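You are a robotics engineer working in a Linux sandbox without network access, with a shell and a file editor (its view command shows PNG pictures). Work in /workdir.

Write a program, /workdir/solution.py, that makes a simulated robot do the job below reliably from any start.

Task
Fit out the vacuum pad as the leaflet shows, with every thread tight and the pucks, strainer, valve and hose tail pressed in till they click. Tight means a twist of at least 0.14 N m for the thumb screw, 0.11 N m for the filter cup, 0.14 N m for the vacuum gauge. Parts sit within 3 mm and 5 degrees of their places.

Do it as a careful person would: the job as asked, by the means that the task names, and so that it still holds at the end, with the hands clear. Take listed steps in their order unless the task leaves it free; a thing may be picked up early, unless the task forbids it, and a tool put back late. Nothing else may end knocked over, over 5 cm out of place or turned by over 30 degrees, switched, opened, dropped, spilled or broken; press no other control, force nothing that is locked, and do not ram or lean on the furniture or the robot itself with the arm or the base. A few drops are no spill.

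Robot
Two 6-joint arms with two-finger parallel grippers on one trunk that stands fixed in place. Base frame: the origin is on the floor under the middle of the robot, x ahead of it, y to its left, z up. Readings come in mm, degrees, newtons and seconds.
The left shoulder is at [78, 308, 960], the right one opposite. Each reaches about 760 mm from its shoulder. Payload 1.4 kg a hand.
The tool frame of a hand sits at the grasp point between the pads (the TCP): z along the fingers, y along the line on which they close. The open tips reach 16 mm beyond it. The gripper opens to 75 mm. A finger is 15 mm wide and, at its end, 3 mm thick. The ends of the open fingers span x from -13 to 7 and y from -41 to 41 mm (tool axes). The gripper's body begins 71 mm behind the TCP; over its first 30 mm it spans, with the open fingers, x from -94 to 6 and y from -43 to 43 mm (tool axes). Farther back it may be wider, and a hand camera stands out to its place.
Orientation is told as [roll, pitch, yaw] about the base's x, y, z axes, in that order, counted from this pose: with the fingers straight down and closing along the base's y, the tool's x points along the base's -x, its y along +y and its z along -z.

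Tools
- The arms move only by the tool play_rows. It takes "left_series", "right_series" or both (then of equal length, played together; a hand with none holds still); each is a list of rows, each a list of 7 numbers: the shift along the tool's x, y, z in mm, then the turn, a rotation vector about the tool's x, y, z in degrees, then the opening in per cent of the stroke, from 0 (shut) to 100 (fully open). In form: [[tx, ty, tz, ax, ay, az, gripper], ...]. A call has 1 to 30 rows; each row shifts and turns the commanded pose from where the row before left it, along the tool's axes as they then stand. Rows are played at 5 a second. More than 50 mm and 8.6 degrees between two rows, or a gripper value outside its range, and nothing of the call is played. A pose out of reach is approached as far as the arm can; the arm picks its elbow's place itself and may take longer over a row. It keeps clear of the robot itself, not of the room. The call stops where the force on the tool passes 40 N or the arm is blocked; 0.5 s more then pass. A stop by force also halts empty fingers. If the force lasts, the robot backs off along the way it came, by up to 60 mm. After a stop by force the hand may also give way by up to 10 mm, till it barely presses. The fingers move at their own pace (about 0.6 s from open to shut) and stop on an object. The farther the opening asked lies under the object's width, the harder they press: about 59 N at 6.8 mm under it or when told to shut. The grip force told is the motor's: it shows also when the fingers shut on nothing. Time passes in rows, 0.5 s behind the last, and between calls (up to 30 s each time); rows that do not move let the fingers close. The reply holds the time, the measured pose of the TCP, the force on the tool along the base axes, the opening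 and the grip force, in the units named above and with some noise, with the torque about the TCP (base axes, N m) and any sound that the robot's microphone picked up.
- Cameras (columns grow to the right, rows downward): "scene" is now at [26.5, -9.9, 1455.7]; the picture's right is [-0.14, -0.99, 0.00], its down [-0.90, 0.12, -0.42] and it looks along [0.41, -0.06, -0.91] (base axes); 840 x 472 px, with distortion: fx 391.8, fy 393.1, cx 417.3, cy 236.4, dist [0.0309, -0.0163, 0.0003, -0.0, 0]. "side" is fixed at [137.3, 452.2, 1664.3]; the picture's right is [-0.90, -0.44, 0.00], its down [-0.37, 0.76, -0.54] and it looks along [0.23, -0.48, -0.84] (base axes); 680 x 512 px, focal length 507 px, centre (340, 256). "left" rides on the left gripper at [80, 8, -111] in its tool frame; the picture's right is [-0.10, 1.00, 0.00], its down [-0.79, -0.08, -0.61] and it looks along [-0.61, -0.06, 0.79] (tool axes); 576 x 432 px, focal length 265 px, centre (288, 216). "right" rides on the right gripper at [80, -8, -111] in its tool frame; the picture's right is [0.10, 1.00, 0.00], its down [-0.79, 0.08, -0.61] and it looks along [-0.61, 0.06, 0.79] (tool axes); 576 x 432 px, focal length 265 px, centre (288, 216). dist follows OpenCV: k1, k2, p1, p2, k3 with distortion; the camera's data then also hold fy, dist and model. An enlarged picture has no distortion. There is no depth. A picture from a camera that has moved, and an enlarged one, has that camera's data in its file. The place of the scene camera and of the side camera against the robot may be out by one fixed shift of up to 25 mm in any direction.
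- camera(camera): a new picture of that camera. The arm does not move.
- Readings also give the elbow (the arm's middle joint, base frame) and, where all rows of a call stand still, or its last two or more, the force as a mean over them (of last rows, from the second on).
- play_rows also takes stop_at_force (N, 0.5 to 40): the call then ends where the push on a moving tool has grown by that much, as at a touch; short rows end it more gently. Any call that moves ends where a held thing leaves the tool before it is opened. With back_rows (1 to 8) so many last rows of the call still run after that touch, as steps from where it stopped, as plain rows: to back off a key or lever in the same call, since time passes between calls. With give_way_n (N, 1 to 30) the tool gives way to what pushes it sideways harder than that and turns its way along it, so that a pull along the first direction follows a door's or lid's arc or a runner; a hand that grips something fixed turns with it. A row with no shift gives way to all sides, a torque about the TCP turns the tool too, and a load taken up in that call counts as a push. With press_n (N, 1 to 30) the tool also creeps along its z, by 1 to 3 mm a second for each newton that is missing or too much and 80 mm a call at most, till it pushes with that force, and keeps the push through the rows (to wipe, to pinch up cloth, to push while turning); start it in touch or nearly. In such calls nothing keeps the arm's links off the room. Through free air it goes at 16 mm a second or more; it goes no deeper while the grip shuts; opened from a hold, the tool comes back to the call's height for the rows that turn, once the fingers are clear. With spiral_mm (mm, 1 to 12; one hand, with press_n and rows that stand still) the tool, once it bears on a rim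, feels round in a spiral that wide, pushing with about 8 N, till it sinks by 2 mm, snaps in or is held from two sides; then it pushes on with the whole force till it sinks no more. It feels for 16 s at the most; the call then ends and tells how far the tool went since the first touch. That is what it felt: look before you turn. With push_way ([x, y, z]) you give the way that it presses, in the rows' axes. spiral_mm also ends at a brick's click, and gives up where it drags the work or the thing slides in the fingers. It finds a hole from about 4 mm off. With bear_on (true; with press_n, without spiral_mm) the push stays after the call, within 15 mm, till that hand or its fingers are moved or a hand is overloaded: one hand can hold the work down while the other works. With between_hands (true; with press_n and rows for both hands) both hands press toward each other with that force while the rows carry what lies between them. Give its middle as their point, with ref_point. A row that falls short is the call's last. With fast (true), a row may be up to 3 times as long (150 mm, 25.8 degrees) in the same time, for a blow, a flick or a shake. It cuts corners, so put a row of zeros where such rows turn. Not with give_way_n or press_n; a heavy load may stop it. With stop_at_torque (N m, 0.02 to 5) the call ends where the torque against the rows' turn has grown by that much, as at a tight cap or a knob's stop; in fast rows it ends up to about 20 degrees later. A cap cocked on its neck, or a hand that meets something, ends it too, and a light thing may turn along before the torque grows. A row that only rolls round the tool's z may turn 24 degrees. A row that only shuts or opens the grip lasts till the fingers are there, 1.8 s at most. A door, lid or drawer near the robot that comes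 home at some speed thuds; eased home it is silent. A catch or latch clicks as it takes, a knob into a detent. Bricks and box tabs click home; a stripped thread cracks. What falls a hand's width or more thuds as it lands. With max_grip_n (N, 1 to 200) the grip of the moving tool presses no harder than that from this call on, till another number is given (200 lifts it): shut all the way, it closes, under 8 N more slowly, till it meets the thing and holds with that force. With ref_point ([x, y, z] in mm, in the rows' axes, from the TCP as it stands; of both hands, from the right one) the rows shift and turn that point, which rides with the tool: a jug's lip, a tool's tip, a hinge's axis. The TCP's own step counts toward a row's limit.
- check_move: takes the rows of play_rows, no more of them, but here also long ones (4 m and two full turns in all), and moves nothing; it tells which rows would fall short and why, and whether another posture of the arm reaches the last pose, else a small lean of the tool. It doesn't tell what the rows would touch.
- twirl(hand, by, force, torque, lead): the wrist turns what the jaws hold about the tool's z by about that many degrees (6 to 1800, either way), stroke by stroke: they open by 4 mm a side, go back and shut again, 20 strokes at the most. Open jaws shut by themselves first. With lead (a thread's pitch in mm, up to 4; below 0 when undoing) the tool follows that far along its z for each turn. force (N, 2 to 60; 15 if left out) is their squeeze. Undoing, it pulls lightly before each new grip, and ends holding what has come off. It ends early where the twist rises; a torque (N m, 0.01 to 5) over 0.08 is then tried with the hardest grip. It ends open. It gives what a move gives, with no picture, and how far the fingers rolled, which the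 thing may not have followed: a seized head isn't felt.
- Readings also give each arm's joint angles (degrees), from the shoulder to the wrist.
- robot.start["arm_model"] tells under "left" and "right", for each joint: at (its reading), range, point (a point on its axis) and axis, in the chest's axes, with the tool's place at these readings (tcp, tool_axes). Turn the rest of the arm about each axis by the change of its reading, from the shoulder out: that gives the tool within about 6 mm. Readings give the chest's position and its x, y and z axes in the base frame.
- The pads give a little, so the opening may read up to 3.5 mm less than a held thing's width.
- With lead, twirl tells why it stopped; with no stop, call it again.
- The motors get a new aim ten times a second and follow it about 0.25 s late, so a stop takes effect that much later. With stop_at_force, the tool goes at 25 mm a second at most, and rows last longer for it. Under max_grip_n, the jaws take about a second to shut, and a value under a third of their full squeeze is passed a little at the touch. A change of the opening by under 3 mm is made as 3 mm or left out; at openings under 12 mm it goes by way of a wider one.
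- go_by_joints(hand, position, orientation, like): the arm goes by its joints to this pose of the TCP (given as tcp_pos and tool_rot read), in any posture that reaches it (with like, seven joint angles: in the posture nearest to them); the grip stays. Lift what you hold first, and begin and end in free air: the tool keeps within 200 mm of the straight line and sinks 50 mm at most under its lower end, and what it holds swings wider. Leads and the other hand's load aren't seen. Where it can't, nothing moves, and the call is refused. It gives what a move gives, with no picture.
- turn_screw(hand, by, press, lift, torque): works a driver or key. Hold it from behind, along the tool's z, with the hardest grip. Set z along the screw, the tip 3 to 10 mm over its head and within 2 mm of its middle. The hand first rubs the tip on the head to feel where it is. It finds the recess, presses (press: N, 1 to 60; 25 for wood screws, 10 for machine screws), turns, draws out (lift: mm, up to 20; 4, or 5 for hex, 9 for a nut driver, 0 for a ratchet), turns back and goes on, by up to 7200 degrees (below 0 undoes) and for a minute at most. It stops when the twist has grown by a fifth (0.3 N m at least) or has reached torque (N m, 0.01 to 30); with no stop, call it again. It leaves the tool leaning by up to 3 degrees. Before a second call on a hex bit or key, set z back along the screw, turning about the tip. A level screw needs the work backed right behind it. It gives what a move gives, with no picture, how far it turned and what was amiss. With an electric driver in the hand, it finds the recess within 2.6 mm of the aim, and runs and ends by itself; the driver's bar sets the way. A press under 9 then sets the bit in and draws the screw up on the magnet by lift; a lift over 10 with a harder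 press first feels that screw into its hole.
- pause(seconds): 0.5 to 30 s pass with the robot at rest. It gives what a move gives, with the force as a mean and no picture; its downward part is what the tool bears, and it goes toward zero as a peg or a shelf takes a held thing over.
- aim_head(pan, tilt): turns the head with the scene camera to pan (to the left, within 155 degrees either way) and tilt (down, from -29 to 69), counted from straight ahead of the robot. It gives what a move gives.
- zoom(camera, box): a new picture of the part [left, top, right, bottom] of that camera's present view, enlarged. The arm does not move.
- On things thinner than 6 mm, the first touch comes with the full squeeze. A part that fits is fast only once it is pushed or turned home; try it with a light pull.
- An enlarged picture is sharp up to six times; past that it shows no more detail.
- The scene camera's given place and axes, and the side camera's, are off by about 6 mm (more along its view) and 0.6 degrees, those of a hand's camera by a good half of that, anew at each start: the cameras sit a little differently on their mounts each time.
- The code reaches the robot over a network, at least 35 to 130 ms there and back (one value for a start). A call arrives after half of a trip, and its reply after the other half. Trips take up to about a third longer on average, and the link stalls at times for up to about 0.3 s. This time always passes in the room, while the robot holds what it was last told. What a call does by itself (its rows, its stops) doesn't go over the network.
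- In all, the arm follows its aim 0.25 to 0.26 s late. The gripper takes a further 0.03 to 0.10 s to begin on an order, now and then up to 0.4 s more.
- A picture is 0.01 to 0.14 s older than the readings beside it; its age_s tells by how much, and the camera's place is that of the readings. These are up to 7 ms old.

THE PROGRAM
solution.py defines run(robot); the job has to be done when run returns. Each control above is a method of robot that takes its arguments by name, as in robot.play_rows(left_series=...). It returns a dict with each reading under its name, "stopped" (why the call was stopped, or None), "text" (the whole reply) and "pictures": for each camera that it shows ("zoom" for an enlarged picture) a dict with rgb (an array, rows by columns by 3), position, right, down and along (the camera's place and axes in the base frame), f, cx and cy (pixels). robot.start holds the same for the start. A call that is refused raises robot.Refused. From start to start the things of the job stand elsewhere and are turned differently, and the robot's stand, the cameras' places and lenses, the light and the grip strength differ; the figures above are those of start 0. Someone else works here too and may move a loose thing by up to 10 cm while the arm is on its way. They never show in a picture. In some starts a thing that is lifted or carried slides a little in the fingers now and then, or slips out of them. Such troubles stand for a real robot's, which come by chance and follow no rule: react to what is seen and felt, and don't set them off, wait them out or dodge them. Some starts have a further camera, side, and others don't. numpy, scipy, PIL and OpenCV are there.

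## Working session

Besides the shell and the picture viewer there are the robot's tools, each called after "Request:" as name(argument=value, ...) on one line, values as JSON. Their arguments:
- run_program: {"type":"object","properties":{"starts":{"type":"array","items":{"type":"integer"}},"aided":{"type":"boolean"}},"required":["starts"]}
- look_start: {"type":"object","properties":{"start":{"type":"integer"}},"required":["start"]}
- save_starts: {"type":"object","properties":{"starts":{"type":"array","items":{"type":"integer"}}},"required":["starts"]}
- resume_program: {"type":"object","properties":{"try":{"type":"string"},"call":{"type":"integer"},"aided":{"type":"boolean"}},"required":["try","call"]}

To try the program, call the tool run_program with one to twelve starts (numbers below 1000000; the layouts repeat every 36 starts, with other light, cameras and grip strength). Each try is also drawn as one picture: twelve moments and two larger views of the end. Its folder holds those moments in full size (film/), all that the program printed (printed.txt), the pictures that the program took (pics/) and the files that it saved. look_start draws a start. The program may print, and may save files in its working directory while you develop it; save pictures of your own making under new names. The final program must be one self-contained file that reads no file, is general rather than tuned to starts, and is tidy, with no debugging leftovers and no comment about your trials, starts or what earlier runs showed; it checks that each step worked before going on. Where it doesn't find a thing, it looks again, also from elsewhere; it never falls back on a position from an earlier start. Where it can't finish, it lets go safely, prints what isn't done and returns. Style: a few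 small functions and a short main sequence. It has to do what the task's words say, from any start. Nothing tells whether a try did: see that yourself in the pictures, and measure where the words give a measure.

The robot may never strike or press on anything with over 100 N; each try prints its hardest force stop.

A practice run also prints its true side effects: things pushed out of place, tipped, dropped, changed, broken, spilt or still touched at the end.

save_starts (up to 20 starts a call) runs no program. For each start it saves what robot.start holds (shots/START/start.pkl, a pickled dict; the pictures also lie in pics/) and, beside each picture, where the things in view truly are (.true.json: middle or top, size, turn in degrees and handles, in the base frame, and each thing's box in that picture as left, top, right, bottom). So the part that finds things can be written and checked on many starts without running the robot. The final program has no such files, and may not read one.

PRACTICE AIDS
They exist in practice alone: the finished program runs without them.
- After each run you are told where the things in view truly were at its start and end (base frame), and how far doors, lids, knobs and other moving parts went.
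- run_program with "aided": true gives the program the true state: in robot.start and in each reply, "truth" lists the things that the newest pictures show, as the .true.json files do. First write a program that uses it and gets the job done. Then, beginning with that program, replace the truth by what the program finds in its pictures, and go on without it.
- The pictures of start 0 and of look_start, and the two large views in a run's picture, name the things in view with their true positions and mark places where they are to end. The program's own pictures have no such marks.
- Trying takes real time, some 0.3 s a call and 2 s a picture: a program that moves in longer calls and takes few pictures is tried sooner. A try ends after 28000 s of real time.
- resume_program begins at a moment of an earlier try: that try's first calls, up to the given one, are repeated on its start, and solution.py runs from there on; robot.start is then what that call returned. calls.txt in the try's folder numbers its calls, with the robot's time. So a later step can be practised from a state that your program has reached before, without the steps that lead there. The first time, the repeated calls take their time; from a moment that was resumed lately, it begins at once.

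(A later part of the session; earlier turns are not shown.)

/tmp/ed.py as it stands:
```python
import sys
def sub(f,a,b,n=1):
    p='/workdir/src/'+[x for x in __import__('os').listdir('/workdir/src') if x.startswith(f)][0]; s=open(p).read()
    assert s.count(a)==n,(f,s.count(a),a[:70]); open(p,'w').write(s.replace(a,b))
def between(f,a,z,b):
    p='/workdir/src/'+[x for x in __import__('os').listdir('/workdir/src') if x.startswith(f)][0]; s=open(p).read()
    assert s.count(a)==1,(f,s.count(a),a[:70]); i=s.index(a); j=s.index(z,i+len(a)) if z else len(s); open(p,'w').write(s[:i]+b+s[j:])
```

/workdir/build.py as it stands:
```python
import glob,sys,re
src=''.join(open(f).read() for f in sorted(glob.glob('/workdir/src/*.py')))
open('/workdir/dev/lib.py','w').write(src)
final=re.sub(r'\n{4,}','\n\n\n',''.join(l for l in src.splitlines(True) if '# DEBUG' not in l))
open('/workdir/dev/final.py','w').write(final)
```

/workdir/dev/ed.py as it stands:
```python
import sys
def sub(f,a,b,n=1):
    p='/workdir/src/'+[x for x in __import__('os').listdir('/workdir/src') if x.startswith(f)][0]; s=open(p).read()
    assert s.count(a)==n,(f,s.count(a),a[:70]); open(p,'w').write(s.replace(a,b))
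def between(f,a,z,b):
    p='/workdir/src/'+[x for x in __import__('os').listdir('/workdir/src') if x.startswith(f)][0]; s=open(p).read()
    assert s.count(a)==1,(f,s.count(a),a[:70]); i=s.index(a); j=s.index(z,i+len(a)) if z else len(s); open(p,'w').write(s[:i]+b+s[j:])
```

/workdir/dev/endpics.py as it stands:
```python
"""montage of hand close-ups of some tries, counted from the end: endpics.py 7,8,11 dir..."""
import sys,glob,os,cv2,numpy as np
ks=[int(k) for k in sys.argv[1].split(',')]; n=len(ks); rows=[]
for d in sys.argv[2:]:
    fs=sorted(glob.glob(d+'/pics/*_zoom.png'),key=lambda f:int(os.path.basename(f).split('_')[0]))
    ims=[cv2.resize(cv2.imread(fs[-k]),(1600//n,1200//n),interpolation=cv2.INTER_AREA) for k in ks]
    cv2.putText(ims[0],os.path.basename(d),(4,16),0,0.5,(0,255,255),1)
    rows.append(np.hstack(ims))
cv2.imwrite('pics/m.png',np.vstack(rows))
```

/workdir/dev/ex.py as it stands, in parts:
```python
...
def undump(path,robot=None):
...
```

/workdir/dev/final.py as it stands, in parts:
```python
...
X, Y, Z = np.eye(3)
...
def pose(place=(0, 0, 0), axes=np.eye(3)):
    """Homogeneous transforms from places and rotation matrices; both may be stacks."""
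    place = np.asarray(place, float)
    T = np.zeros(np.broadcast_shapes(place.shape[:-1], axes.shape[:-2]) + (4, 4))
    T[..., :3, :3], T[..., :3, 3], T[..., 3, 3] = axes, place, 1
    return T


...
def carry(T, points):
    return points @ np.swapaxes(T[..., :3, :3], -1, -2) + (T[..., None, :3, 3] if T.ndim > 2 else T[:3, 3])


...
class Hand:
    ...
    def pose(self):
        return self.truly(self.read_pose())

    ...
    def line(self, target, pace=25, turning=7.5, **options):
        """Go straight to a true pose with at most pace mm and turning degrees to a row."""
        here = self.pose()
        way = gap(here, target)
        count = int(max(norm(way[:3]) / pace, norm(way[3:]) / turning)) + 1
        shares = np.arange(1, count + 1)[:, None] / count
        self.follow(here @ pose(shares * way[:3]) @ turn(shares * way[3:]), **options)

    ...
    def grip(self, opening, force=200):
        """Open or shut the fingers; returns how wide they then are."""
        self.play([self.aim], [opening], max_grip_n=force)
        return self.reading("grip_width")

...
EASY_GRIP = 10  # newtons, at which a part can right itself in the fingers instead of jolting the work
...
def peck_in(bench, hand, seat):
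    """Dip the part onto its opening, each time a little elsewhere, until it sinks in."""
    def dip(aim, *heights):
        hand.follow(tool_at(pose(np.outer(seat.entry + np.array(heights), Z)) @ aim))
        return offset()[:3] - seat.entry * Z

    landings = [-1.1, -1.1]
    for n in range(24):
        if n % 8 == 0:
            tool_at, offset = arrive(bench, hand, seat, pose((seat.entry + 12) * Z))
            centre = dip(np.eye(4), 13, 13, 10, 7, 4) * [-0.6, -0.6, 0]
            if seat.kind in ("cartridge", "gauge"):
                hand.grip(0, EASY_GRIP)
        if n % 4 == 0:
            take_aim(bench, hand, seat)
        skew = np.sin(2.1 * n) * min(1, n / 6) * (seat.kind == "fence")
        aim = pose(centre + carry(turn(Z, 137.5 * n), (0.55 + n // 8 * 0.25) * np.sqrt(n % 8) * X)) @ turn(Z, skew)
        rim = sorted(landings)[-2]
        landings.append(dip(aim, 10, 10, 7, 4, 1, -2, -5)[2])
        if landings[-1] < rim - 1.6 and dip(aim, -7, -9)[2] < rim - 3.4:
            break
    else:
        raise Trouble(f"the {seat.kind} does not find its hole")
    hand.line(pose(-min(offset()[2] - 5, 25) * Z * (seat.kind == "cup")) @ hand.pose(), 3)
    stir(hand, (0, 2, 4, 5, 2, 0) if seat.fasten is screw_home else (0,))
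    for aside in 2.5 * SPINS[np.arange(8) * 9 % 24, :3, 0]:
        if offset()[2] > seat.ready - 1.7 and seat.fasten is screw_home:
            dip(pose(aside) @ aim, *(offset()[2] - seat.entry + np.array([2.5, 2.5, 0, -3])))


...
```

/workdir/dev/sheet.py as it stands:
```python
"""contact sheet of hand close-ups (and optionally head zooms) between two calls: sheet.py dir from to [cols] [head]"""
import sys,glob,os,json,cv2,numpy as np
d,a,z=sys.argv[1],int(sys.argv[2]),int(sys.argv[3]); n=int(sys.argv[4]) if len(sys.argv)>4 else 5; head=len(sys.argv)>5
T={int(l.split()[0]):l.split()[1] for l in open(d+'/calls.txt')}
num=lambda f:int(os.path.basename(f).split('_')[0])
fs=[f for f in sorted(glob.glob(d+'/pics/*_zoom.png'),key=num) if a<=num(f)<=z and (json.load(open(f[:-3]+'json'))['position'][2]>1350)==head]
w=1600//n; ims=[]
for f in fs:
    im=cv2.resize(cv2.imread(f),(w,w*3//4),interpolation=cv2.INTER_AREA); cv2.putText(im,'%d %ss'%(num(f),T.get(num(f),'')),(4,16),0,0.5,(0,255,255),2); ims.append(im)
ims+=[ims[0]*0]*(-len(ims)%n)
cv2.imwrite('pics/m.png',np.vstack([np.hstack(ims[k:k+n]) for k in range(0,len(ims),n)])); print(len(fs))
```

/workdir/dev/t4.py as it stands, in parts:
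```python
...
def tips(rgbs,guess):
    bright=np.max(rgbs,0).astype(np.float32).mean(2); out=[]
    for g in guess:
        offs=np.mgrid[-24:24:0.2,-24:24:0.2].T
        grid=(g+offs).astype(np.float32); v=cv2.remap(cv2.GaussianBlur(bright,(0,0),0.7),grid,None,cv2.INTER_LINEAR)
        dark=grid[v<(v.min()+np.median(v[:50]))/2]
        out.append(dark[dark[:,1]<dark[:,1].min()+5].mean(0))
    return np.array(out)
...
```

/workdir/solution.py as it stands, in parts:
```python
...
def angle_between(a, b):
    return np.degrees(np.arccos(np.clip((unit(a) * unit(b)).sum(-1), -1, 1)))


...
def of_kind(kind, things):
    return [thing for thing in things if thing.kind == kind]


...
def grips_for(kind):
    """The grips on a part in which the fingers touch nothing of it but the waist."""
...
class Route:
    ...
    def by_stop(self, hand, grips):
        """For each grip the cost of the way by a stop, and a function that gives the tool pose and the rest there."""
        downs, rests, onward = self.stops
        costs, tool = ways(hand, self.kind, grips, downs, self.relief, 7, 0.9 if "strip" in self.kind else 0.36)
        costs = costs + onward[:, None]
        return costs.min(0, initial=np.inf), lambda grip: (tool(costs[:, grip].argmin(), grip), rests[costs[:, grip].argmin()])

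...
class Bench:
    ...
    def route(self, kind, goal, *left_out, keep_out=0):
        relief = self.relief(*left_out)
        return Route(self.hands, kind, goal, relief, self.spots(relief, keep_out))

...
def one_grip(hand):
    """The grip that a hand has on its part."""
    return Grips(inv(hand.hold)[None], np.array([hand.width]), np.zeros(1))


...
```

Request:
run_program(starts=[52,53,54,55])

```text
start 52: the program ran to its end; ended at 3878 s after 2902 calls; force stops 0; side effects: none; picture: runs/089_start52/film.png
truly, at the start (base frame, mm): vacuum pad middle [517.0, 14.0, 758.0], turned -91.0 degrees; long seal strip middle [560.0, 380.0, 764.0], turned -90.0 degrees; long seal strip middle [560.0, 336.0, 764.0], turned -90.0 degrees; short seal strip middle [560.0, 292.0, 764.0], turned -90.0 degrees; short seal strip middle [560.0, 248.0, 764.0], turned -90.0 degrees; wooden fence middle [560.0, 200.0, 770.0], turned 0.0 degrees; manifold block middle [542.0, -361.0, 778.0], turned -84.0 degrees; filter cartridge middle [505.0, -162.0, 770.0], turned -96.0 degrees; thumb screw middle [420.0, -300.0, 767.0], turned -90.0 degrees; thumb screw middle [420.0, -355.0, 767.0], turned -90.0 degrees; bronze strainer middle [445.0, -141.0, 748.0], turned 171.0 degrees; support puck middle [441.0, 465.0, 748.0], turned 79.0 degrees; support puck middle [440.0, 419.0, 748.0], turned 7.0 degrees; support puck middle [638.0, 417.0, 747.0], turned 157.0 degrees; support puck middle [420.0, 215.0, 757.0], turned -90.0 degrees; filter cup middle [572.0, -242.0, 778.0], turned -140.0 degrees
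truly, at the end (base frame, mm): vacuum pad middle [504.0, 7.0, 758.0], turned -94.0 degrees; long seal strip middle [488.0, -4.0, 779.0], turned -94.0 degrees; long seal strip middle [497.0, 116.0, 779.0], turned 86.0 degrees; short seal strip middle [568.0, 51.0, 779.0], turned -4.0 degrees; short seal strip middle [418.0, 61.0, 779.0], turned 176.0 degrees; wooden fence middle [606.0, 49.0, 772.0], turned -94.0 degrees; manifold block middle [485.0, -54.0, 780.0], turned -94.0 degrees; filter cartridge middle [457.0, -50.0, 802.0], turned 95.0 degrees; thumb screw middle [443.0, -86.0, 775.0], turned 35.0 degrees; thumb screw middle [523.0, -91.0, 775.0], turned -95.0 degrees; bronze strainer middle [493.0, 56.0, 777.0], turned -22.0 degrees; support puck middle [457.0, 85.0, 777.0], turned -162.0 degrees; support puck middle [529.0, 26.0, 777.0], turned 142.0 degrees; support puck middle [453.0, 32.0, 777.0], turned -75.0 degrees; support puck middle [532.0, 80.0, 777.0], turned -123.0 degrees; filter cup middle [457.0, -51.0, 804.0], turned -99.0 degrees
Trying again, as the puck is not where it was
Trying again, as the puck does not find its hole
Trying again, as the puck had to be shoved
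Trying again, as the strainer is not where it was
Trying again, as the strainer is not where it was
Trying again, as the strainer is not where it was
Trying again, as the strainer is not where it was
Trying again, as the short strip does not go into the groove
Trying again, as the short strip does not go down
Trying again, as the fingers missed the short strip
Trying again, as the long strip had to be shoved
Trying again, as the long strip had to be shoved

start 53: the program ran to its end; ended at 2356 s after 1772 calls; force stops 0; side effects: none; picture: runs/089_start53/film.png
truly, at the start (base frame, mm): vacuum pad middle [430.0, -40.0, 758.0], turned -90.0 degrees; long seal strip middle [460.0, 330.0, 764.0], turned -90.0 degrees; long seal strip middle [460.0, 286.0, 764.0], turned -90.0 degrees; short seal strip middle [460.0, 242.0, 764.0], turned -90.0 degrees; short seal strip middle [460.0, 198.0, 764.0], turned -90.0 degrees; wooden fence middle [460.0, 150.0, 770.0], turned 0.0 degrees; manifold block middle [461.0, -412.0, 778.0], turned -21.0 degrees; filter cartridge middle [464.0, -270.0, 770.0], turned 43.0 degrees; thumb screw middle [320.0, -350.0, 767.0], turned -90.0 degrees; thumb screw middle [339.0, -488.0, 748.0], turned -165.0 degrees; bronze strainer middle [399.0, -188.0, 748.0], turned 176.0 degrees; support puck middle [342.0, 387.0, 748.0], turned -93.0 degrees; support puck middle [320.0, 265.0, 757.0], turned -90.0 degrees; support puck middle [497.0, 366.0, 748.0], turned 71.0 degrees; support puck middle [320.0, 165.0, 757.0], turned -90.0 degrees; filter cup middle [462.0, -219.0, 778.0], turned -106.0 degrees
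truly, at the end (base frame, mm): vacuum pad middle [436.0, -39.0, 758.0], turned -94.0 degrees; long seal strip middle [430.0, 69.0, 779.0], turned -94.0 degrees; long seal strip middle [422.0, -51.0, 779.0], turned -94.0 degrees; short seal strip middle [350.0, 14.0, 779.0], turned 176.0 degrees; short seal strip middle [500.0, 5.0, 779.0], turned 176.0 degrees; wooden fence middle [539.0, 1.0, 772.0], turned -94.0 degrees; manifold block middle [418.0, -100.0, 780.0], turned -94.0 degrees; filter cartridge middle [390.0, -97.0, 802.0], turned -167.0 degrees; thumb screw middle [455.0, -138.0, 775.0], turned -132.0 degrees; thumb screw middle [375.0, -132.0, 775.0], turned -142.0 degrees; bronze strainer middle [425.0, 9.0, 777.0], turned 67.0 degrees; support puck middle [465.0, 34.0, 777.0], turned -98.0 degrees; support puck middle [386.0, -15.0, 777.0], turned 131.0 degrees; support puck middle [461.0, -20.0, 777.0], turned -158.0 degrees; support puck middle [390.0, 39.0, 777.0], turned 11.0 degrees; filter cup middle [390.0, -97.0, 804.0], turned -87.0 degrees
Trying again, as the hose tail had to be shoved
Trying again, as the cartridge is not on its seat
Trying again, as the cartridge is not on its seat
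Trying again, as the cartridge had to be shoved

start 54: the program ran to its end; ended at 2223 s after 1711 calls; force stops 0; side effects: none; picture: runs/089_start54/film.png
truly, at the start (base frame, mm): vacuum pad middle [457.0, -97.0, 758.0], turned -93.0 degrees; long seal strip middle [522.0, 280.0, 764.0], turned -90.0 degrees; long seal strip middle [522.0, 236.0, 764.0], turned -90.0 degrees; short seal strip middle [522.0, 192.0, 764.0], turned -90.0 degrees; short seal strip middle [522.0, 148.0, 764.0], turned -90.0 degrees; wooden fence middle [522.0, 100.0, 770.0], turned 0.0 degrees; manifold block middle [552.0, -493.0, 777.0], turned -144.0 degrees; filter cartridge middle [426.0, -346.0, 770.0], turned 71.0 degrees; thumb screw middle [370.0, -400.0, 767.0], turned -90.0 degrees; thumb screw middle [416.0, -507.0, 748.0], turned 156.0 degrees; bronze strainer middle [370.0, -345.0, 758.0], turned -90.0 degrees; support puck middle [382.0, 264.0, 757.0], turned -90.0 degrees; support puck middle [443.0, 357.0, 748.0], turned 138.0 degrees; support puck middle [327.0, 107.0, 748.0], turned -55.0 degrees; support puck middle [329.0, 289.0, 748.0], turned -82.0 degrees; filter cup middle [522.0, -290.0, 778.0], turned -90.0 degrees
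truly, at the end (base frame, mm): vacuum pad middle [456.0, -95.0, 758.0], turned -101.0 degrees; long seal strip middle [440.0, -105.0, 779.0], turned -101.0 degrees; long seal strip middle [462.0, 13.0, 779.0], turned -101.0 degrees; short seal strip middle [377.0, -33.0, 779.0], turned 169.0 degrees; short seal strip middle [524.0, -59.0, 779.0], turned 169.0 degrees; wooden fence middle [563.0, -67.0, 772.0], turned -101.0 degrees; manifold block middle [430.0, -153.0, 780.0], turned -101.0 degrees; filter cartridge middle [402.0, -147.0, 802.0], turned 105.0 degrees; thumb screw middle [463.0, -195.0, 775.0], turned -126.0 degrees; thumb screw middle [385.0, -181.0, 775.0], turned -145.0 degrees; bronze strainer middle [451.0, -45.0, 777.0], turned -41.0 degrees; support puck middle [409.0, -65.0, 777.0], turned -131.0 degrees; support puck middle [419.0, -12.0, 777.0], turned 67.0 degrees; support puck middle [483.0, -79.0, 777.0], turned -97.0 degrees; support puck middle [493.0, -26.0, 777.0], turned 133.0 degrees; filter cup middle [403.0, -147.0, 804.0], turned -87.0 degrees
Trying again, as the short strip does not go into the groove

start 55: the program ran to its end; ended at 2564 s after 1939 calls; force stops 0; side effects: none; picture: runs/089_start55/film.png
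truly, at the start (base frame, mm): vacuum pad middle [480.0, -40.0, 758.0], turned -90.0 degrees; long seal strip middle [510.0, 330.0, 764.0], turned -90.0 degrees; long seal strip middle [510.0, 286.0, 764.0], turned -90.0 degrees; short seal strip middle [510.0, 242.0, 764.0], turned -90.0 degrees; short seal strip middle [510.0, 198.0, 764.0], turned -90.0 degrees; wooden fence middle [510.0, 150.0, 770.0], turned 0.0 degrees; manifold block middle [553.0, -427.0, 778.0], turned 37.0 degrees; filter cartridge middle [480.0, -290.0, 770.0], turned -49.0 degrees; thumb screw middle [370.0, -350.0, 767.0], turned -90.0 degrees; thumb screw middle [362.0, -447.0, 748.0], turned -153.0 degrees; bronze strainer middle [370.0, -295.0, 758.0], turned -90.0 degrees; support puck middle [445.0, 419.0, 748.0], turned 131.0 degrees; support puck middle [370.0, 265.0, 757.0], turned -90.0 degrees; support puck middle [337.0, 165.0, 757.0], turned -135.0 degrees; support puck middle [360.0, 117.0, 747.0], turned -172.0 degrees; filter cup middle [423.0, -294.0, 778.0], turned -87.0 degrees
truly, at the end (base frame, mm): vacuum pad middle [466.0, -40.0, 758.0], turned -95.0 degrees; long seal strip middle [451.0, -51.0, 779.0], turned -95.0 degrees; long seal strip middle [462.0, 69.0, 779.0], turned -95.0 degrees; short seal strip middle [531.0, 1.0, 779.0], turned 175.0 degrees; short seal strip middle [381.0, 16.0, 779.0], turned 175.0 degrees; wooden fence middle [569.0, -2.0, 772.0], turned -95.0 degrees; manifold block middle [446.0, -100.0, 780.0], turned -96.0 degrees; filter cartridge middle [418.0, -96.0, 802.0], turned -10.0 degrees; thumb screw middle [482.0, -139.0, 775.0], turned -88.0 degrees; thumb screw middle [403.0, -131.0, 775.0], turned 133.0 degrees; bronze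 strainer middle [456.0, 9.0, 777.0], turned 129.0 degrees; support puck middle [497.0, 32.0, 777.0], turned -115.0 degrees; support puck middle [491.0, -21.0, 777.0], turned 71.0 degrees; support puck middle [421.0, 40.0, 777.0], turned 29.0 degrees; support puck middle [416.0, -14.0, 777.0], turned 52.0 degrees; filter cup middle [418.0, -96.0, 804.0], turned 100.0 degrees
Trying again, as the hose tail had to be shoved
Trying again, as the fingers missed the screw
Trying again, as the screw had to be shoved
Trying again, as the puck does not find its hole
Trying again, as the short strip is not where it was
Trying again, as the short strip does not go into the groove
```

```bash
cd /workdir; cmp solution.py dev/final_089.py && echo same; python3 dev/endpics.py 21,19,17,15,13 runs/089_start52 runs/089_start53 runs/089_start54 runs/089_start55; cp pics/m.png pics/m2.png; python3 dev/sheet.py runs/089_start53 1130 1480 6; cat > dev/gp5.py <<'EOF'
import sys; sys.path.insert(0,'/workdir/dev')
from ex import *
b=undump('/workdir/dev/ck/r48.pkl')
s=of_kind('long strip',b.loose)[0]
g=grips_for('long strip'); k=(g.cost+angle_between(g.T[:,:3,2],-Z)).argmin()
for h in b.hands:
    h.held,h.hold,h.width=s,inv(g.T[k]),14
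    r=b.route('long strip',None,keep_out=200); c,stop=r.by_stop(h,one_grip(h)); print(c,stop(0)[0][:3,2:].T); h.held=None
EOF
OMP_NUM_THREADS=1 python3 dev/gp5.py
```

```text
same
49
[inf] [[   0.     0.    -1. ]
 [ 309.2 -280.   773.7]]
[inf] [[   0.     0.    -1. ]
 [ 309.2 -280.   773.7]]
```

View /workdir/pics/m2.png

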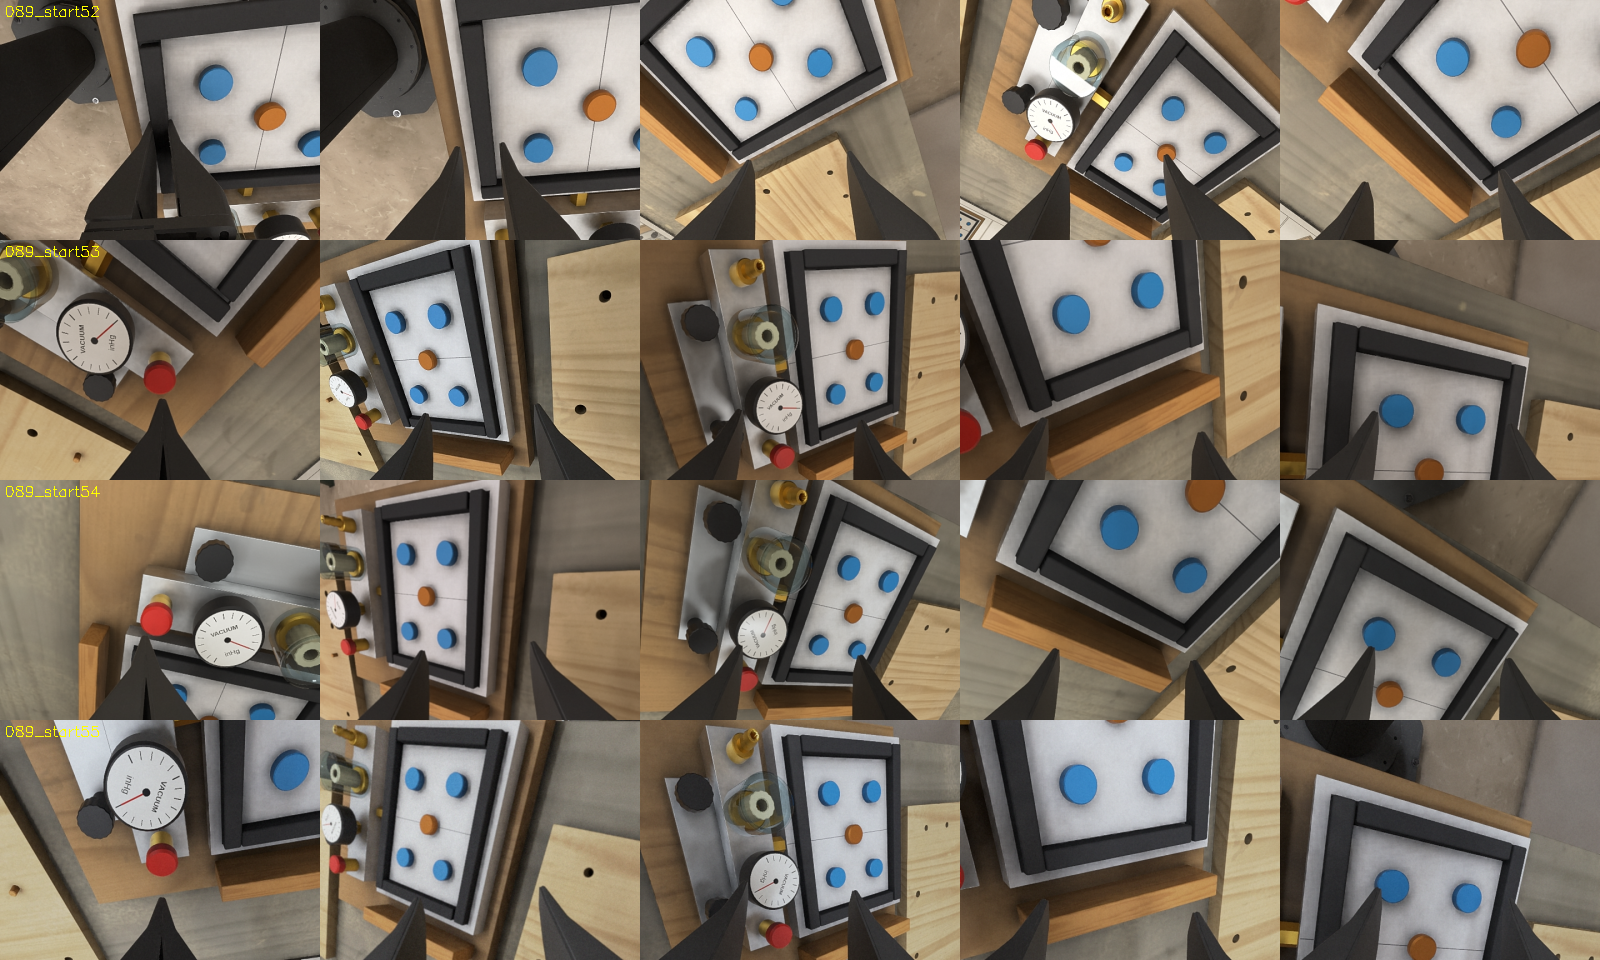

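View /workdir/pics/m.png

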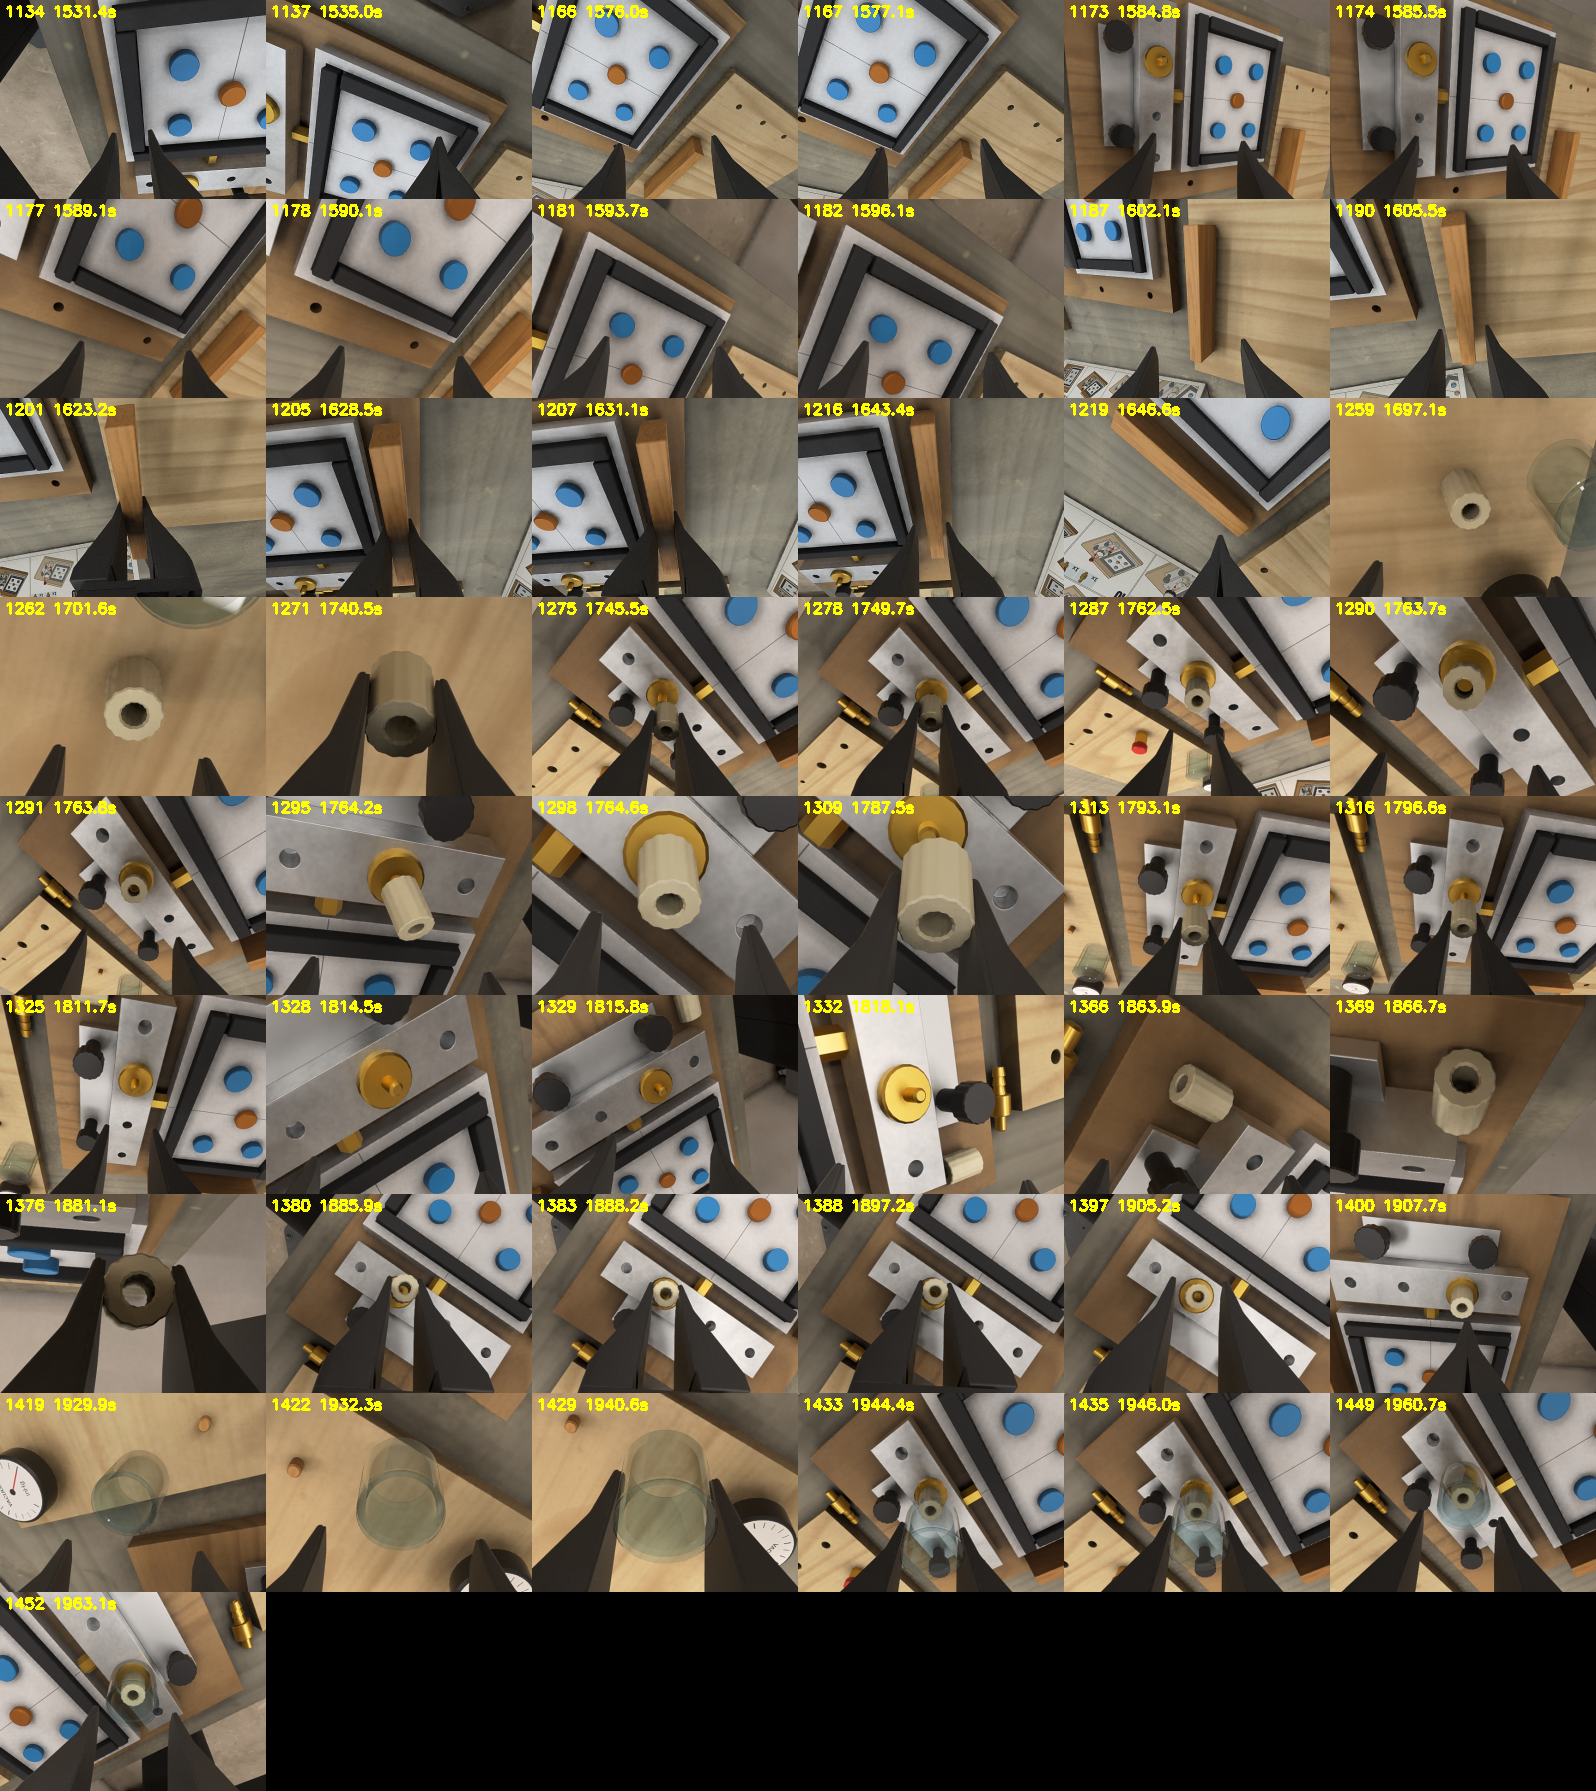

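```bash
cd /workdir/dev; cat > p94.py <<'EOF'
from ed import *
sub('h','''            if seat.kind in ("cartridge", "gauge"):
''','''            if seat.kind == "gauge":
''')
sub('h','''    hand.line(pose(-min(offset()[2] - 5, 25)''','''    if seat.kind == "cartridge":
        hand.grip(0, EASY_GRIP)
    hand.line(pose(-min(offset()[2] - 5, 25)''')
EOF
python3 p94.py; cd /workdir; python3 build.py; cat > dev/gp5.py <<'EOF'
import sys; sys.path.insert(0,'/workdir/dev')
from ex import *
b=undump('/workdir/dev/ck/r48.pkl')
s=of_kind('long strip',b.loose)[0]
g=grips_for('long strip'); tips=carry(g.T,16*Z[None])[:,0,2]
k=(g.cost+angle_between(g.T[:,:3,2],-Z)+99*(tips<-2)).argmin(); print(tips[k])
for h in b.hands:
    h.held,h.hold,h.width=s,inv(g.T[k]),14
    r=b.route('long strip',None,keep_out=200); c,stop=r.by_stop(h,one_grip(h)); print(c,stop(0)[0][:3,2:].T); h.held=None
EOF
OMP_NUM_THREADS=1 python3 dev/gp5.py; cp dev/final.py dev/final_090.py; cp -r src dev/src_090; cp dev/final.py solution.py; diff dev/final_089.py solution.py; python3 -c "import solution; print(solution.run)"; head -30 solution.py; grep -n -i "open(\|pickle\|truth\|debug\|trial\|start [0-9]" solution.py
```

```text
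-0.5
[41.4] [[  0.    0.   -1. ]
 [329.2 280.  780.8]]
[41.3] [[   0.     0.    -1. ]
 [ 329.2 -300.   780.7]]
1786c1786
<             if seat.kind in ("cartridge", "gauge"):
---
>             if seat.kind == "gauge":
1797a1798,1799
>     if seat.kind == "cartridge":
>         hand.grip(0, EASY_GRIP)
<function run at 0x7fc82fe7e160>
import collections
import contextlib
import functools
import itertools
import re

import cv2
import numpy as np
from numpy.linalg import inv, norm
from scipy.linalg import block_diag
from scipy.optimize import least_squares
from scipy.spatial import ConvexHull
from scipy.spatial.transform import Rotation


class Trouble(Exception):
    """A step did not go as planned."""


class Misfit(Trouble):
    """A part does not sit on its seat, while all else is as it was."""


class OutOfReach(Trouble):
    """A move broke off at the arm's limits."""


# ---------------------------------------------------------------- geometry (mm, degrees)

X, Y, Z = np.eye(3)
1310:    def open(self, pan, tilt):
2311:            bench.open(pan, tilt)
```

Request:
run_program(starts=[56,57,58,59])

```text
start 56: the program ran to its end; ended at 2857 s after 2076 calls; force stops 0; side effects: none; picture: runs/090_start56/film.png
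truly, at the start (base frame, mm): vacuum pad middle [423.0, -31.0, 758.0], turned -88.0 degrees; long seal strip middle [469.0, 341.0, 764.0], turned -88.0 degrees; long seal strip middle [489.0, 385.0, 746.0], turned 54.0 degrees; short seal strip middle [472.0, 253.0, 764.0], turned -88.0 degrees; short seal strip middle [473.0, 209.0, 764.0], turned -88.0 degrees; wooden fence middle [474.0, 161.0, 770.0], turned 2.0 degrees; manifold block middle [460.0, -361.0, 778.0], turned -90.0 degrees; filter cartridge middle [390.0, -180.0, 752.0], turned 100.0 degrees; thumb screw middle [485.0, -459.0, 748.0], turned 168.0 degrees; thumb screw middle [354.0, -466.0, 748.0], turned 172.0 degrees; bronze strainer middle [320.0, -295.0, 758.0], turned -90.0 degrees; support puck middle [275.0, 291.0, 748.0], turned -76.0 degrees; support puck middle [320.0, 417.0, 748.0], turned -81.0 degrees; support puck middle [332.0, 222.0, 757.0], turned -88.0 degrees; support puck middle [278.0, 339.0, 748.0], turned 27.0 degrees; filter cup middle [472.0, -240.0, 778.0], turned -90.0 degrees
truly, at the end (base frame, mm): vacuum pad middle [403.0, -31.0, 758.0], turned -89.0 degrees; long seal strip middle [387.0, 77.0, 779.0], turned -89.0 degrees; long seal strip middle [389.0, -44.0, 779.0], turned 91.0 degrees; short seal strip middle [313.0, 15.0, 779.0], turned -179.0 degrees; short seal strip middle [463.0, 19.0, 779.0], turned -179.0 degrees; wooden fence middle [502.0, 18.0, 772.0], turned -89.0 degrees; manifold block middle [390.0, -93.0, 780.0], turned -90.0 degrees; filter cartridge middle [361.0, -92.0, 802.0], turned -49.0 degrees; thumb screw middle [350.0, -129.0, 775.0], turned 44.0 degrees; thumb screw middle [430.0, -128.0, 775.0], turned 129.0 degrees; bronze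 strainer middle [388.0, 17.0, 777.0], turned 32.0 degrees; support puck middle [351.0, -11.0, 777.0], turned -75.0 degrees; support puck middle [426.0, 44.0, 777.0], turned 174.0 degrees; support puck middle [350.0, 43.0, 777.0], turned 92.0 degrees; support puck middle [427.0, -10.0, 777.0], turned -121.0 degrees; filter cup middle [362.0, -92.0, 804.0], turned -104.0 degrees
Trying again, as the manifold is not where it was
Trying again, as the short strip does not go into the groove
Trying again, as the long strip is held across its corners
Trying again, as the right arm is at its limit

start 57: the program ran to its end; ended at 2528 s after 1915 calls; force stops 0; side effects: none; picture: runs/090_start57/film.png
truly, at the start (base frame, mm): vacuum pad middle [430.0, -90.0, 758.0], turned -90.0 degrees; long seal strip middle [460.0, 280.0, 764.0], turned -90.0 degrees; long seal strip middle [460.0, 236.0, 764.0], turned -90.0 degrees; short seal strip middle [460.0, 192.0, 764.0], turned -90.0 degrees; short seal strip middle [460.0, 148.0, 764.0], turned -90.0 degrees; wooden fence middle [460.0, 100.0, 770.0], turned 0.0 degrees; manifold block middle [522.0, -450.0, 778.0], turned 44.0 degrees; filter cartridge middle [412.0, -318.0, 770.0], turned -85.0 degrees; thumb screw middle [320.0, -400.0, 767.0], turned -90.0 degrees; thumb screw middle [355.0, -514.0, 748.0], turned -77.0 degrees; bronze strainer middle [320.0, -345.0, 758.0], turned -90.0 degrees; support puck middle [358.0, 350.0, 748.0], turned -132.0 degrees; support puck middle [307.0, 336.0, 748.0], turned -157.0 degrees; support puck middle [320.0, 67.0, 747.0], turned -73.0 degrees; support puck middle [276.0, 123.0, 748.0], turned -78.0 degrees; filter cup middle [472.0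, -290.0, 778.0], turned -90.0 degrees
truly, at the end (base frame, mm): vacuum pad middle [429.0, -88.0, 758.0], turned -93.0 degrees; long seal strip middle [415.0, -100.0, 779.0], turned -93.0 degrees; long seal strip middle [421.0, 20.0, 779.0], turned -93.0 degrees; short seal strip middle [343.0, -36.0, 779.0], turned 177.0 degrees; short seal strip middle [492.0, -43.0, 779.0], turned 177.0 degrees; wooden fence middle [531.0, -46.0, 772.0], turned -93.0 degrees; manifold block middle [413.0, -149.0, 780.0], turned -93.0 degrees; filter cartridge middle [384.0, -147.0, 802.0], turned -58.0 degrees; thumb screw middle [451.0, -187.0, 775.0], turned -74.0 degrees; thumb screw middle [371.0, -183.0, 775.0], turned -152.0 degrees; bronze strainer middle [418.0, -40.0, 777.0], turned 87.0 degrees; support puck middle [457.0, -15.0, 777.0], turned -30.0 degrees; support puck middle [381.0, -11.0, 777.0], turned 100.0 degrees; support puck middle [379.0, -65.0, 777.0], turned -59.0 degrees; support puck middle [454.0, -69.0, 777.0], turned -136.0 degrees; filter cup middle [385.0, -147.0, 804.0], turned 177.0 degrees
Trying again, as the puck is not where it was
Trying again, as the puck is not where it was
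Trying again, as the puck had to be shoved
Trying again, as the puck had to be shoved
Trying again, as the hose tail had to be shoved

start 58: the program ran to its end; ended at 2729 s after 2038 calls; force stops 0; side effects: none; picture: runs/090_start58/film.png
truly, at the start (base frame, mm): vacuum pad middle [422.0, -48.0, 758.0], turned -92.0 degrees; long seal strip middle [341.0, 259.0, 764.0], turned -176.0 degrees; long seal strip middle [448.0, 290.0, 764.0], turned -88.0 degrees; short seal strip middle [460.0, 373.0, 761.0], turned 20.0 degrees; short seal strip middle [466.0, 237.0, 764.0], turned -114.0 degrees; wooden fence middle [453.0, 154.0, 770.0], turned 2.0 degrees; manifold block middle [510.0, -407.0, 778.0], turned -91.0 degrees; filter cartridge middle [433.0, -295.0, 770.0], turned -170.0 degrees; thumb screw middle [320.0, -350.0, 767.0], turned -90.0 degrees; thumb screw middle [324.0, -461.0, 748.0], turned 163.0 degrees; bronze strainer middle [320.0, -295.0, 758.0], turned -90.0 degrees; support puck middle [289.0, 405.0, 748.0], turned -41.0 degrees; support puck middle [309.0, 264.0, 757.0], turned -88.0 degrees; support puck middle [307.0, 116.0, 747.0], turned -9.0 degrees; support puck middle [347.0, 122.0, 757.0], turned -128.0 degrees; filter cup middle [472.0, -240.0, 778.0], turned -90.0 degrees
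truly, at the end (base frame, mm): vacuum pad middle [388.0, -48.0, 758.0], turned -91.0 degrees; long seal strip middle [377.0, 61.0, 779.0], turned 89.0 degrees; long seal strip middle [373.0, -60.0, 779.0], turned -91.0 degrees; short seal strip middle [449.0, -3.0, 779.0], turned -1.0 degrees; short seal strip middle [300.0, 1.0, 786.0], turned 179.0 degrees; wooden fence middle [488.0, -2.0, 772.0], turned -91.0 degrees; manifold block middle [372.0, -109.0, 780.0], turned -92.0 degrees; filter cartridge middle [344.0, -108.0, 802.0], turned -143.0 degrees; thumb screw middle [411.0, -145.0, 775.0], turned -101.0 degrees; thumb screw middle [331.0, -143.0, 775.0], turned -109.0 degrees; bronze strainer middle [375.0, 1.0, 777.0], turned 12.0 degrees; support puck middle [413.0, 27.0, 777.0], turned -14.0 degrees; support puck middle [337.0, 29.0, 777.0], turned 140.0 degrees; support puck middle [336.0, -25.0, 777.0], turned -35.0 degrees; support puck middle [412.0, -27.0, 777.0], turned -107.0 degrees; filter cup middle [344.0, -107.0, 804.0], turned 14.0 degrees
Trying again, as the short strip does not go into the groove
Trying again, as the short strip is not where it was

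start 59: the program ran to its end; ended at 3154 s after 2352 calls; force stops 0; side effects: none; picture: runs/090_start59/film.png
truly, at the start (base frame, mm): vacuum pad middle [427.0, -40.0, 758.0], turned -88.0 degrees; long seal strip middle [460.0, 330.0, 764.0], turned -90.0 degrees; long seal strip middle [460.0, 286.0, 764.0], turned -90.0 degrees; short seal strip middle [460.0, 242.0, 764.0], turned -90.0 degrees; short seal strip middle [460.0, 198.0, 764.0], turned -90.0 degrees; wooden fence middle [460.0, 150.0, 770.0], turned 0.0 degrees; manifold block middle [442.0, -452.0, 774.0], turned -90.0 degrees; filter cartridge middle [423.0, -287.0, 770.0], turned -114.0 degrees; thumb screw middle [320.0, -350.0, 767.0], turned -90.0 degrees; thumb screw middle [276.0, -476.0, 748.0], turned -171.0 degrees; bronze strainer middle [320.0, -295.0, 758.0], turned -90.0 degrees; support puck middle [274.0, 290.0, 750.0], turned -92.0 degrees; support puck middle [285.0, 361.0, 747.0], turned -4.0 degrees; support puck middle [277.0, 155.0, 748.0], turned 179.0 degrees; support puck middle [320.0, 165.0, 757.0], turned -90.0 degrees; filter cup middle [472.0, -240.0, 778.0], turned -90.0 degrees
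truly, at the end (base frame, mm): vacuum pad middle [415.0, -40.0, 758.0], turned -91.0 degrees; long seal strip middle [402.0, -52.0, 779.0], turned -91.0 degrees; long seal strip middle [403.0, 68.0, 779.0], turned -91.0 degrees; short seal strip middle [477.0, 7.0, 779.0], turned 179.0 degrees; short seal strip middle [327.0, 9.0, 779.0], turned 179.0 degrees; wooden fence middle [516.0, 6.0, 772.0], turned -91.0 degrees; manifold block middle [400.0, -102.0, 780.0], turned -91.0 degrees; filter cartridge middle [372.0, -100.0, 802.0], turned 81.0 degrees; thumb screw middle [440.0, -138.0, 775.0], turned -125.0 degrees; thumb screw middle [360.0, -136.0, 775.0], turned 134.0 degrees; bronze strainer middle [402.0, 8.0, 777.0], turned 29.0 degrees; support puck middle [364.0, -18.0, 777.0], turned 69.0 degrees; support puck middle [365.0, 36.0, 777.0], turned 109.0 degrees; support puck middle [440.0, -20.0, 777.0], turned 3.0 degrees; support puck middle [441.0, 34.0, 777.0], turned -150.0 degrees; filter cup middle [372.0, -100.0, 804.0], turned -164.0 degrees
Trying again, as the manifold is not where it was
Trying again, as the long strip does not go into the groove
Trying again, as the long strip does not go into the groove
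Trying again, as the long strip is not where it was
Trying again, as the long strip is not where it was
Trying again, as stopped in row 4 (left hand): the held thing left the tool; the commanded pose is now the measured one
Trying again, as the long strip does not go into the groove
Trying again, as stopped in row 5 (left hand): the held thing left the tool; the commanded pose is now the measured one
```

```bash
cd /workdir; cmp solution.py dev/final_090.py && echo same; python3 dev/endpics.py 21,19,17,15,13 runs/090_start56 runs/090_start57 runs/090_start58 runs/090_start59; cp pics/m.png pics/m2.png; ls runs/090_start58/pics | sed 's/_.*//' | sort -n | uniq | tail -45 | tr '\n' ' '; python3 dev/sheet.py runs/090_start58 1900 2200 4; tail -130 runs/090_start58/calls.txt | awk '{printf "%s:%s:%s ", $1,$2,substr($4,1,2)}'
```

```text
same
1689 1693 1695 1707 1710 1726 1729 1736 1740 1742 1756 1759 1857 1860 1863 1877 1881 1884 1898 1901 1992 1995 1998 2005 2009 2011 2020 2023 2039 2042 2049 2053 2055 2064 2067 2085 2086 2092 2093 2096 2097 2100 2101 2104 2105 26
1909:2562.5:pl 1910:2563.9:pl 1911:2564.7:pl 1912:2565.7:pl 1913:2567.1:pl 1914:2568.5:pl 1915:2569.4:pl 1916:2570.2:pl 1917:2571.2:pl 1918:2572.2:pl 1919:2573.4:pl 1920:2573.5:zo 1921:2576.9:pl 1922:2577.7:go 1923:2577.8:zo 1924:2583.7:pl 1925:2584.5:go 1926:2584.6:zo 1927:2585.9:pl 1928:2586.7:pl 1929:2588.3:pl 1930:2589.3:pl 1931:2590.5:pl 1932:2591.9:pl 1933:2592.0:zo 1934:2595.4:pl 1935:2596.2:go 1936:2597.2:pl 1937:2597.3:zo 1938:2599.9:pl 1939:2600.1:zo 1940:2603.1:pl 1941:2604.3:pl 1942:2605.3:pl 1943:2606.3:pl 1944:2607.1:pl 1945:2608.1:pl 1946:2609.1:pl 1947:2610.3:pl 1948:2610.4:zo 1949:2612.9:pl 1950:2613.7:go 1951:2613.8:zo 1952:2615.3:pl 1953:2616.1:pl 1954:2617.7:pl 1955:2619.7:pl 1956:2620.9:pl 1957:2622.1:pl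 1958:2623.3:pl 1959:2624.5:pl 1960:2625.7:pl 1961:2626.9:pl 1962:2627.8:pl 1963:2628.8:pl 1964:2630.0:pl 1965:2632.7:pl 1966:2633.5:go 1967:2633.6:zo 1968:2637.6:pl 1969:2638.4:go 1970:2638.5:zo 1971:2639.8:pl 1972:2640.7:pl 1973:2642.3:pl 1974:2643.3:pl 1975:2644.7:pl 1976:2646.1:pl 1977:2646.2:zo 1978:2649.8:pl 1979:2650.6:go 1980:2651.6:pl 1981:2651.7:zo 1982:2655.9:pl 1983:2656.0:zo 1984:2660.7:pl 1985:2661.9:pl 1986:2662.9:pl 1987:2663.9:pl 1988:2664.7:pl 1989:2665.5:pl 1990:2666.5:pl 1991:2667.7:pl 1992:2667.8:zo 1993:2672.0:pl 1994:2672.8:go 1995:2672.9:zo 1996:2675.7:pl 1997:2676.5:pl 1998:2678.1:pl 1999:2680.3:pl 2000:2681.5:pl 2001:2682.7:pl 2002:2683.9:pl 2003:2685.2:pl 2004:2686.4:pl 2005:2687.8:pl 2006:2688.6:pl 2007:2689.6:pl 2008:2690.8:pl 2009:2694.0:pl 2010:2694.8:go 2011:2697.8:pl 2012:2698.6:go 2013:2698.7:zo 2014:2698.8:zo 2015:2703.5:pl 2016:2704.3:go 2017:2707.1:pl 2018:2707.9:go 2019:2708.0:zo 2020:2708.1:zo 2021:2711.1:pl 2022:2711.9:go 2023:2712.0:zo 2024:2712.1:zo 2025:2714.9:pl 2026:2715.7:go 2027:2715.9:zo 2028:2716.0:zo 2029:2718.9:pl 2030:2719.7:go 2031:2719.8:zo 2032:2719.9:zo 2033:2721.9:pl 2034:2722.9:pl 2035:2723.9:pl 2036:2725.2:pl 2037:2728.1:pl 2038:2728.9:go 
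```

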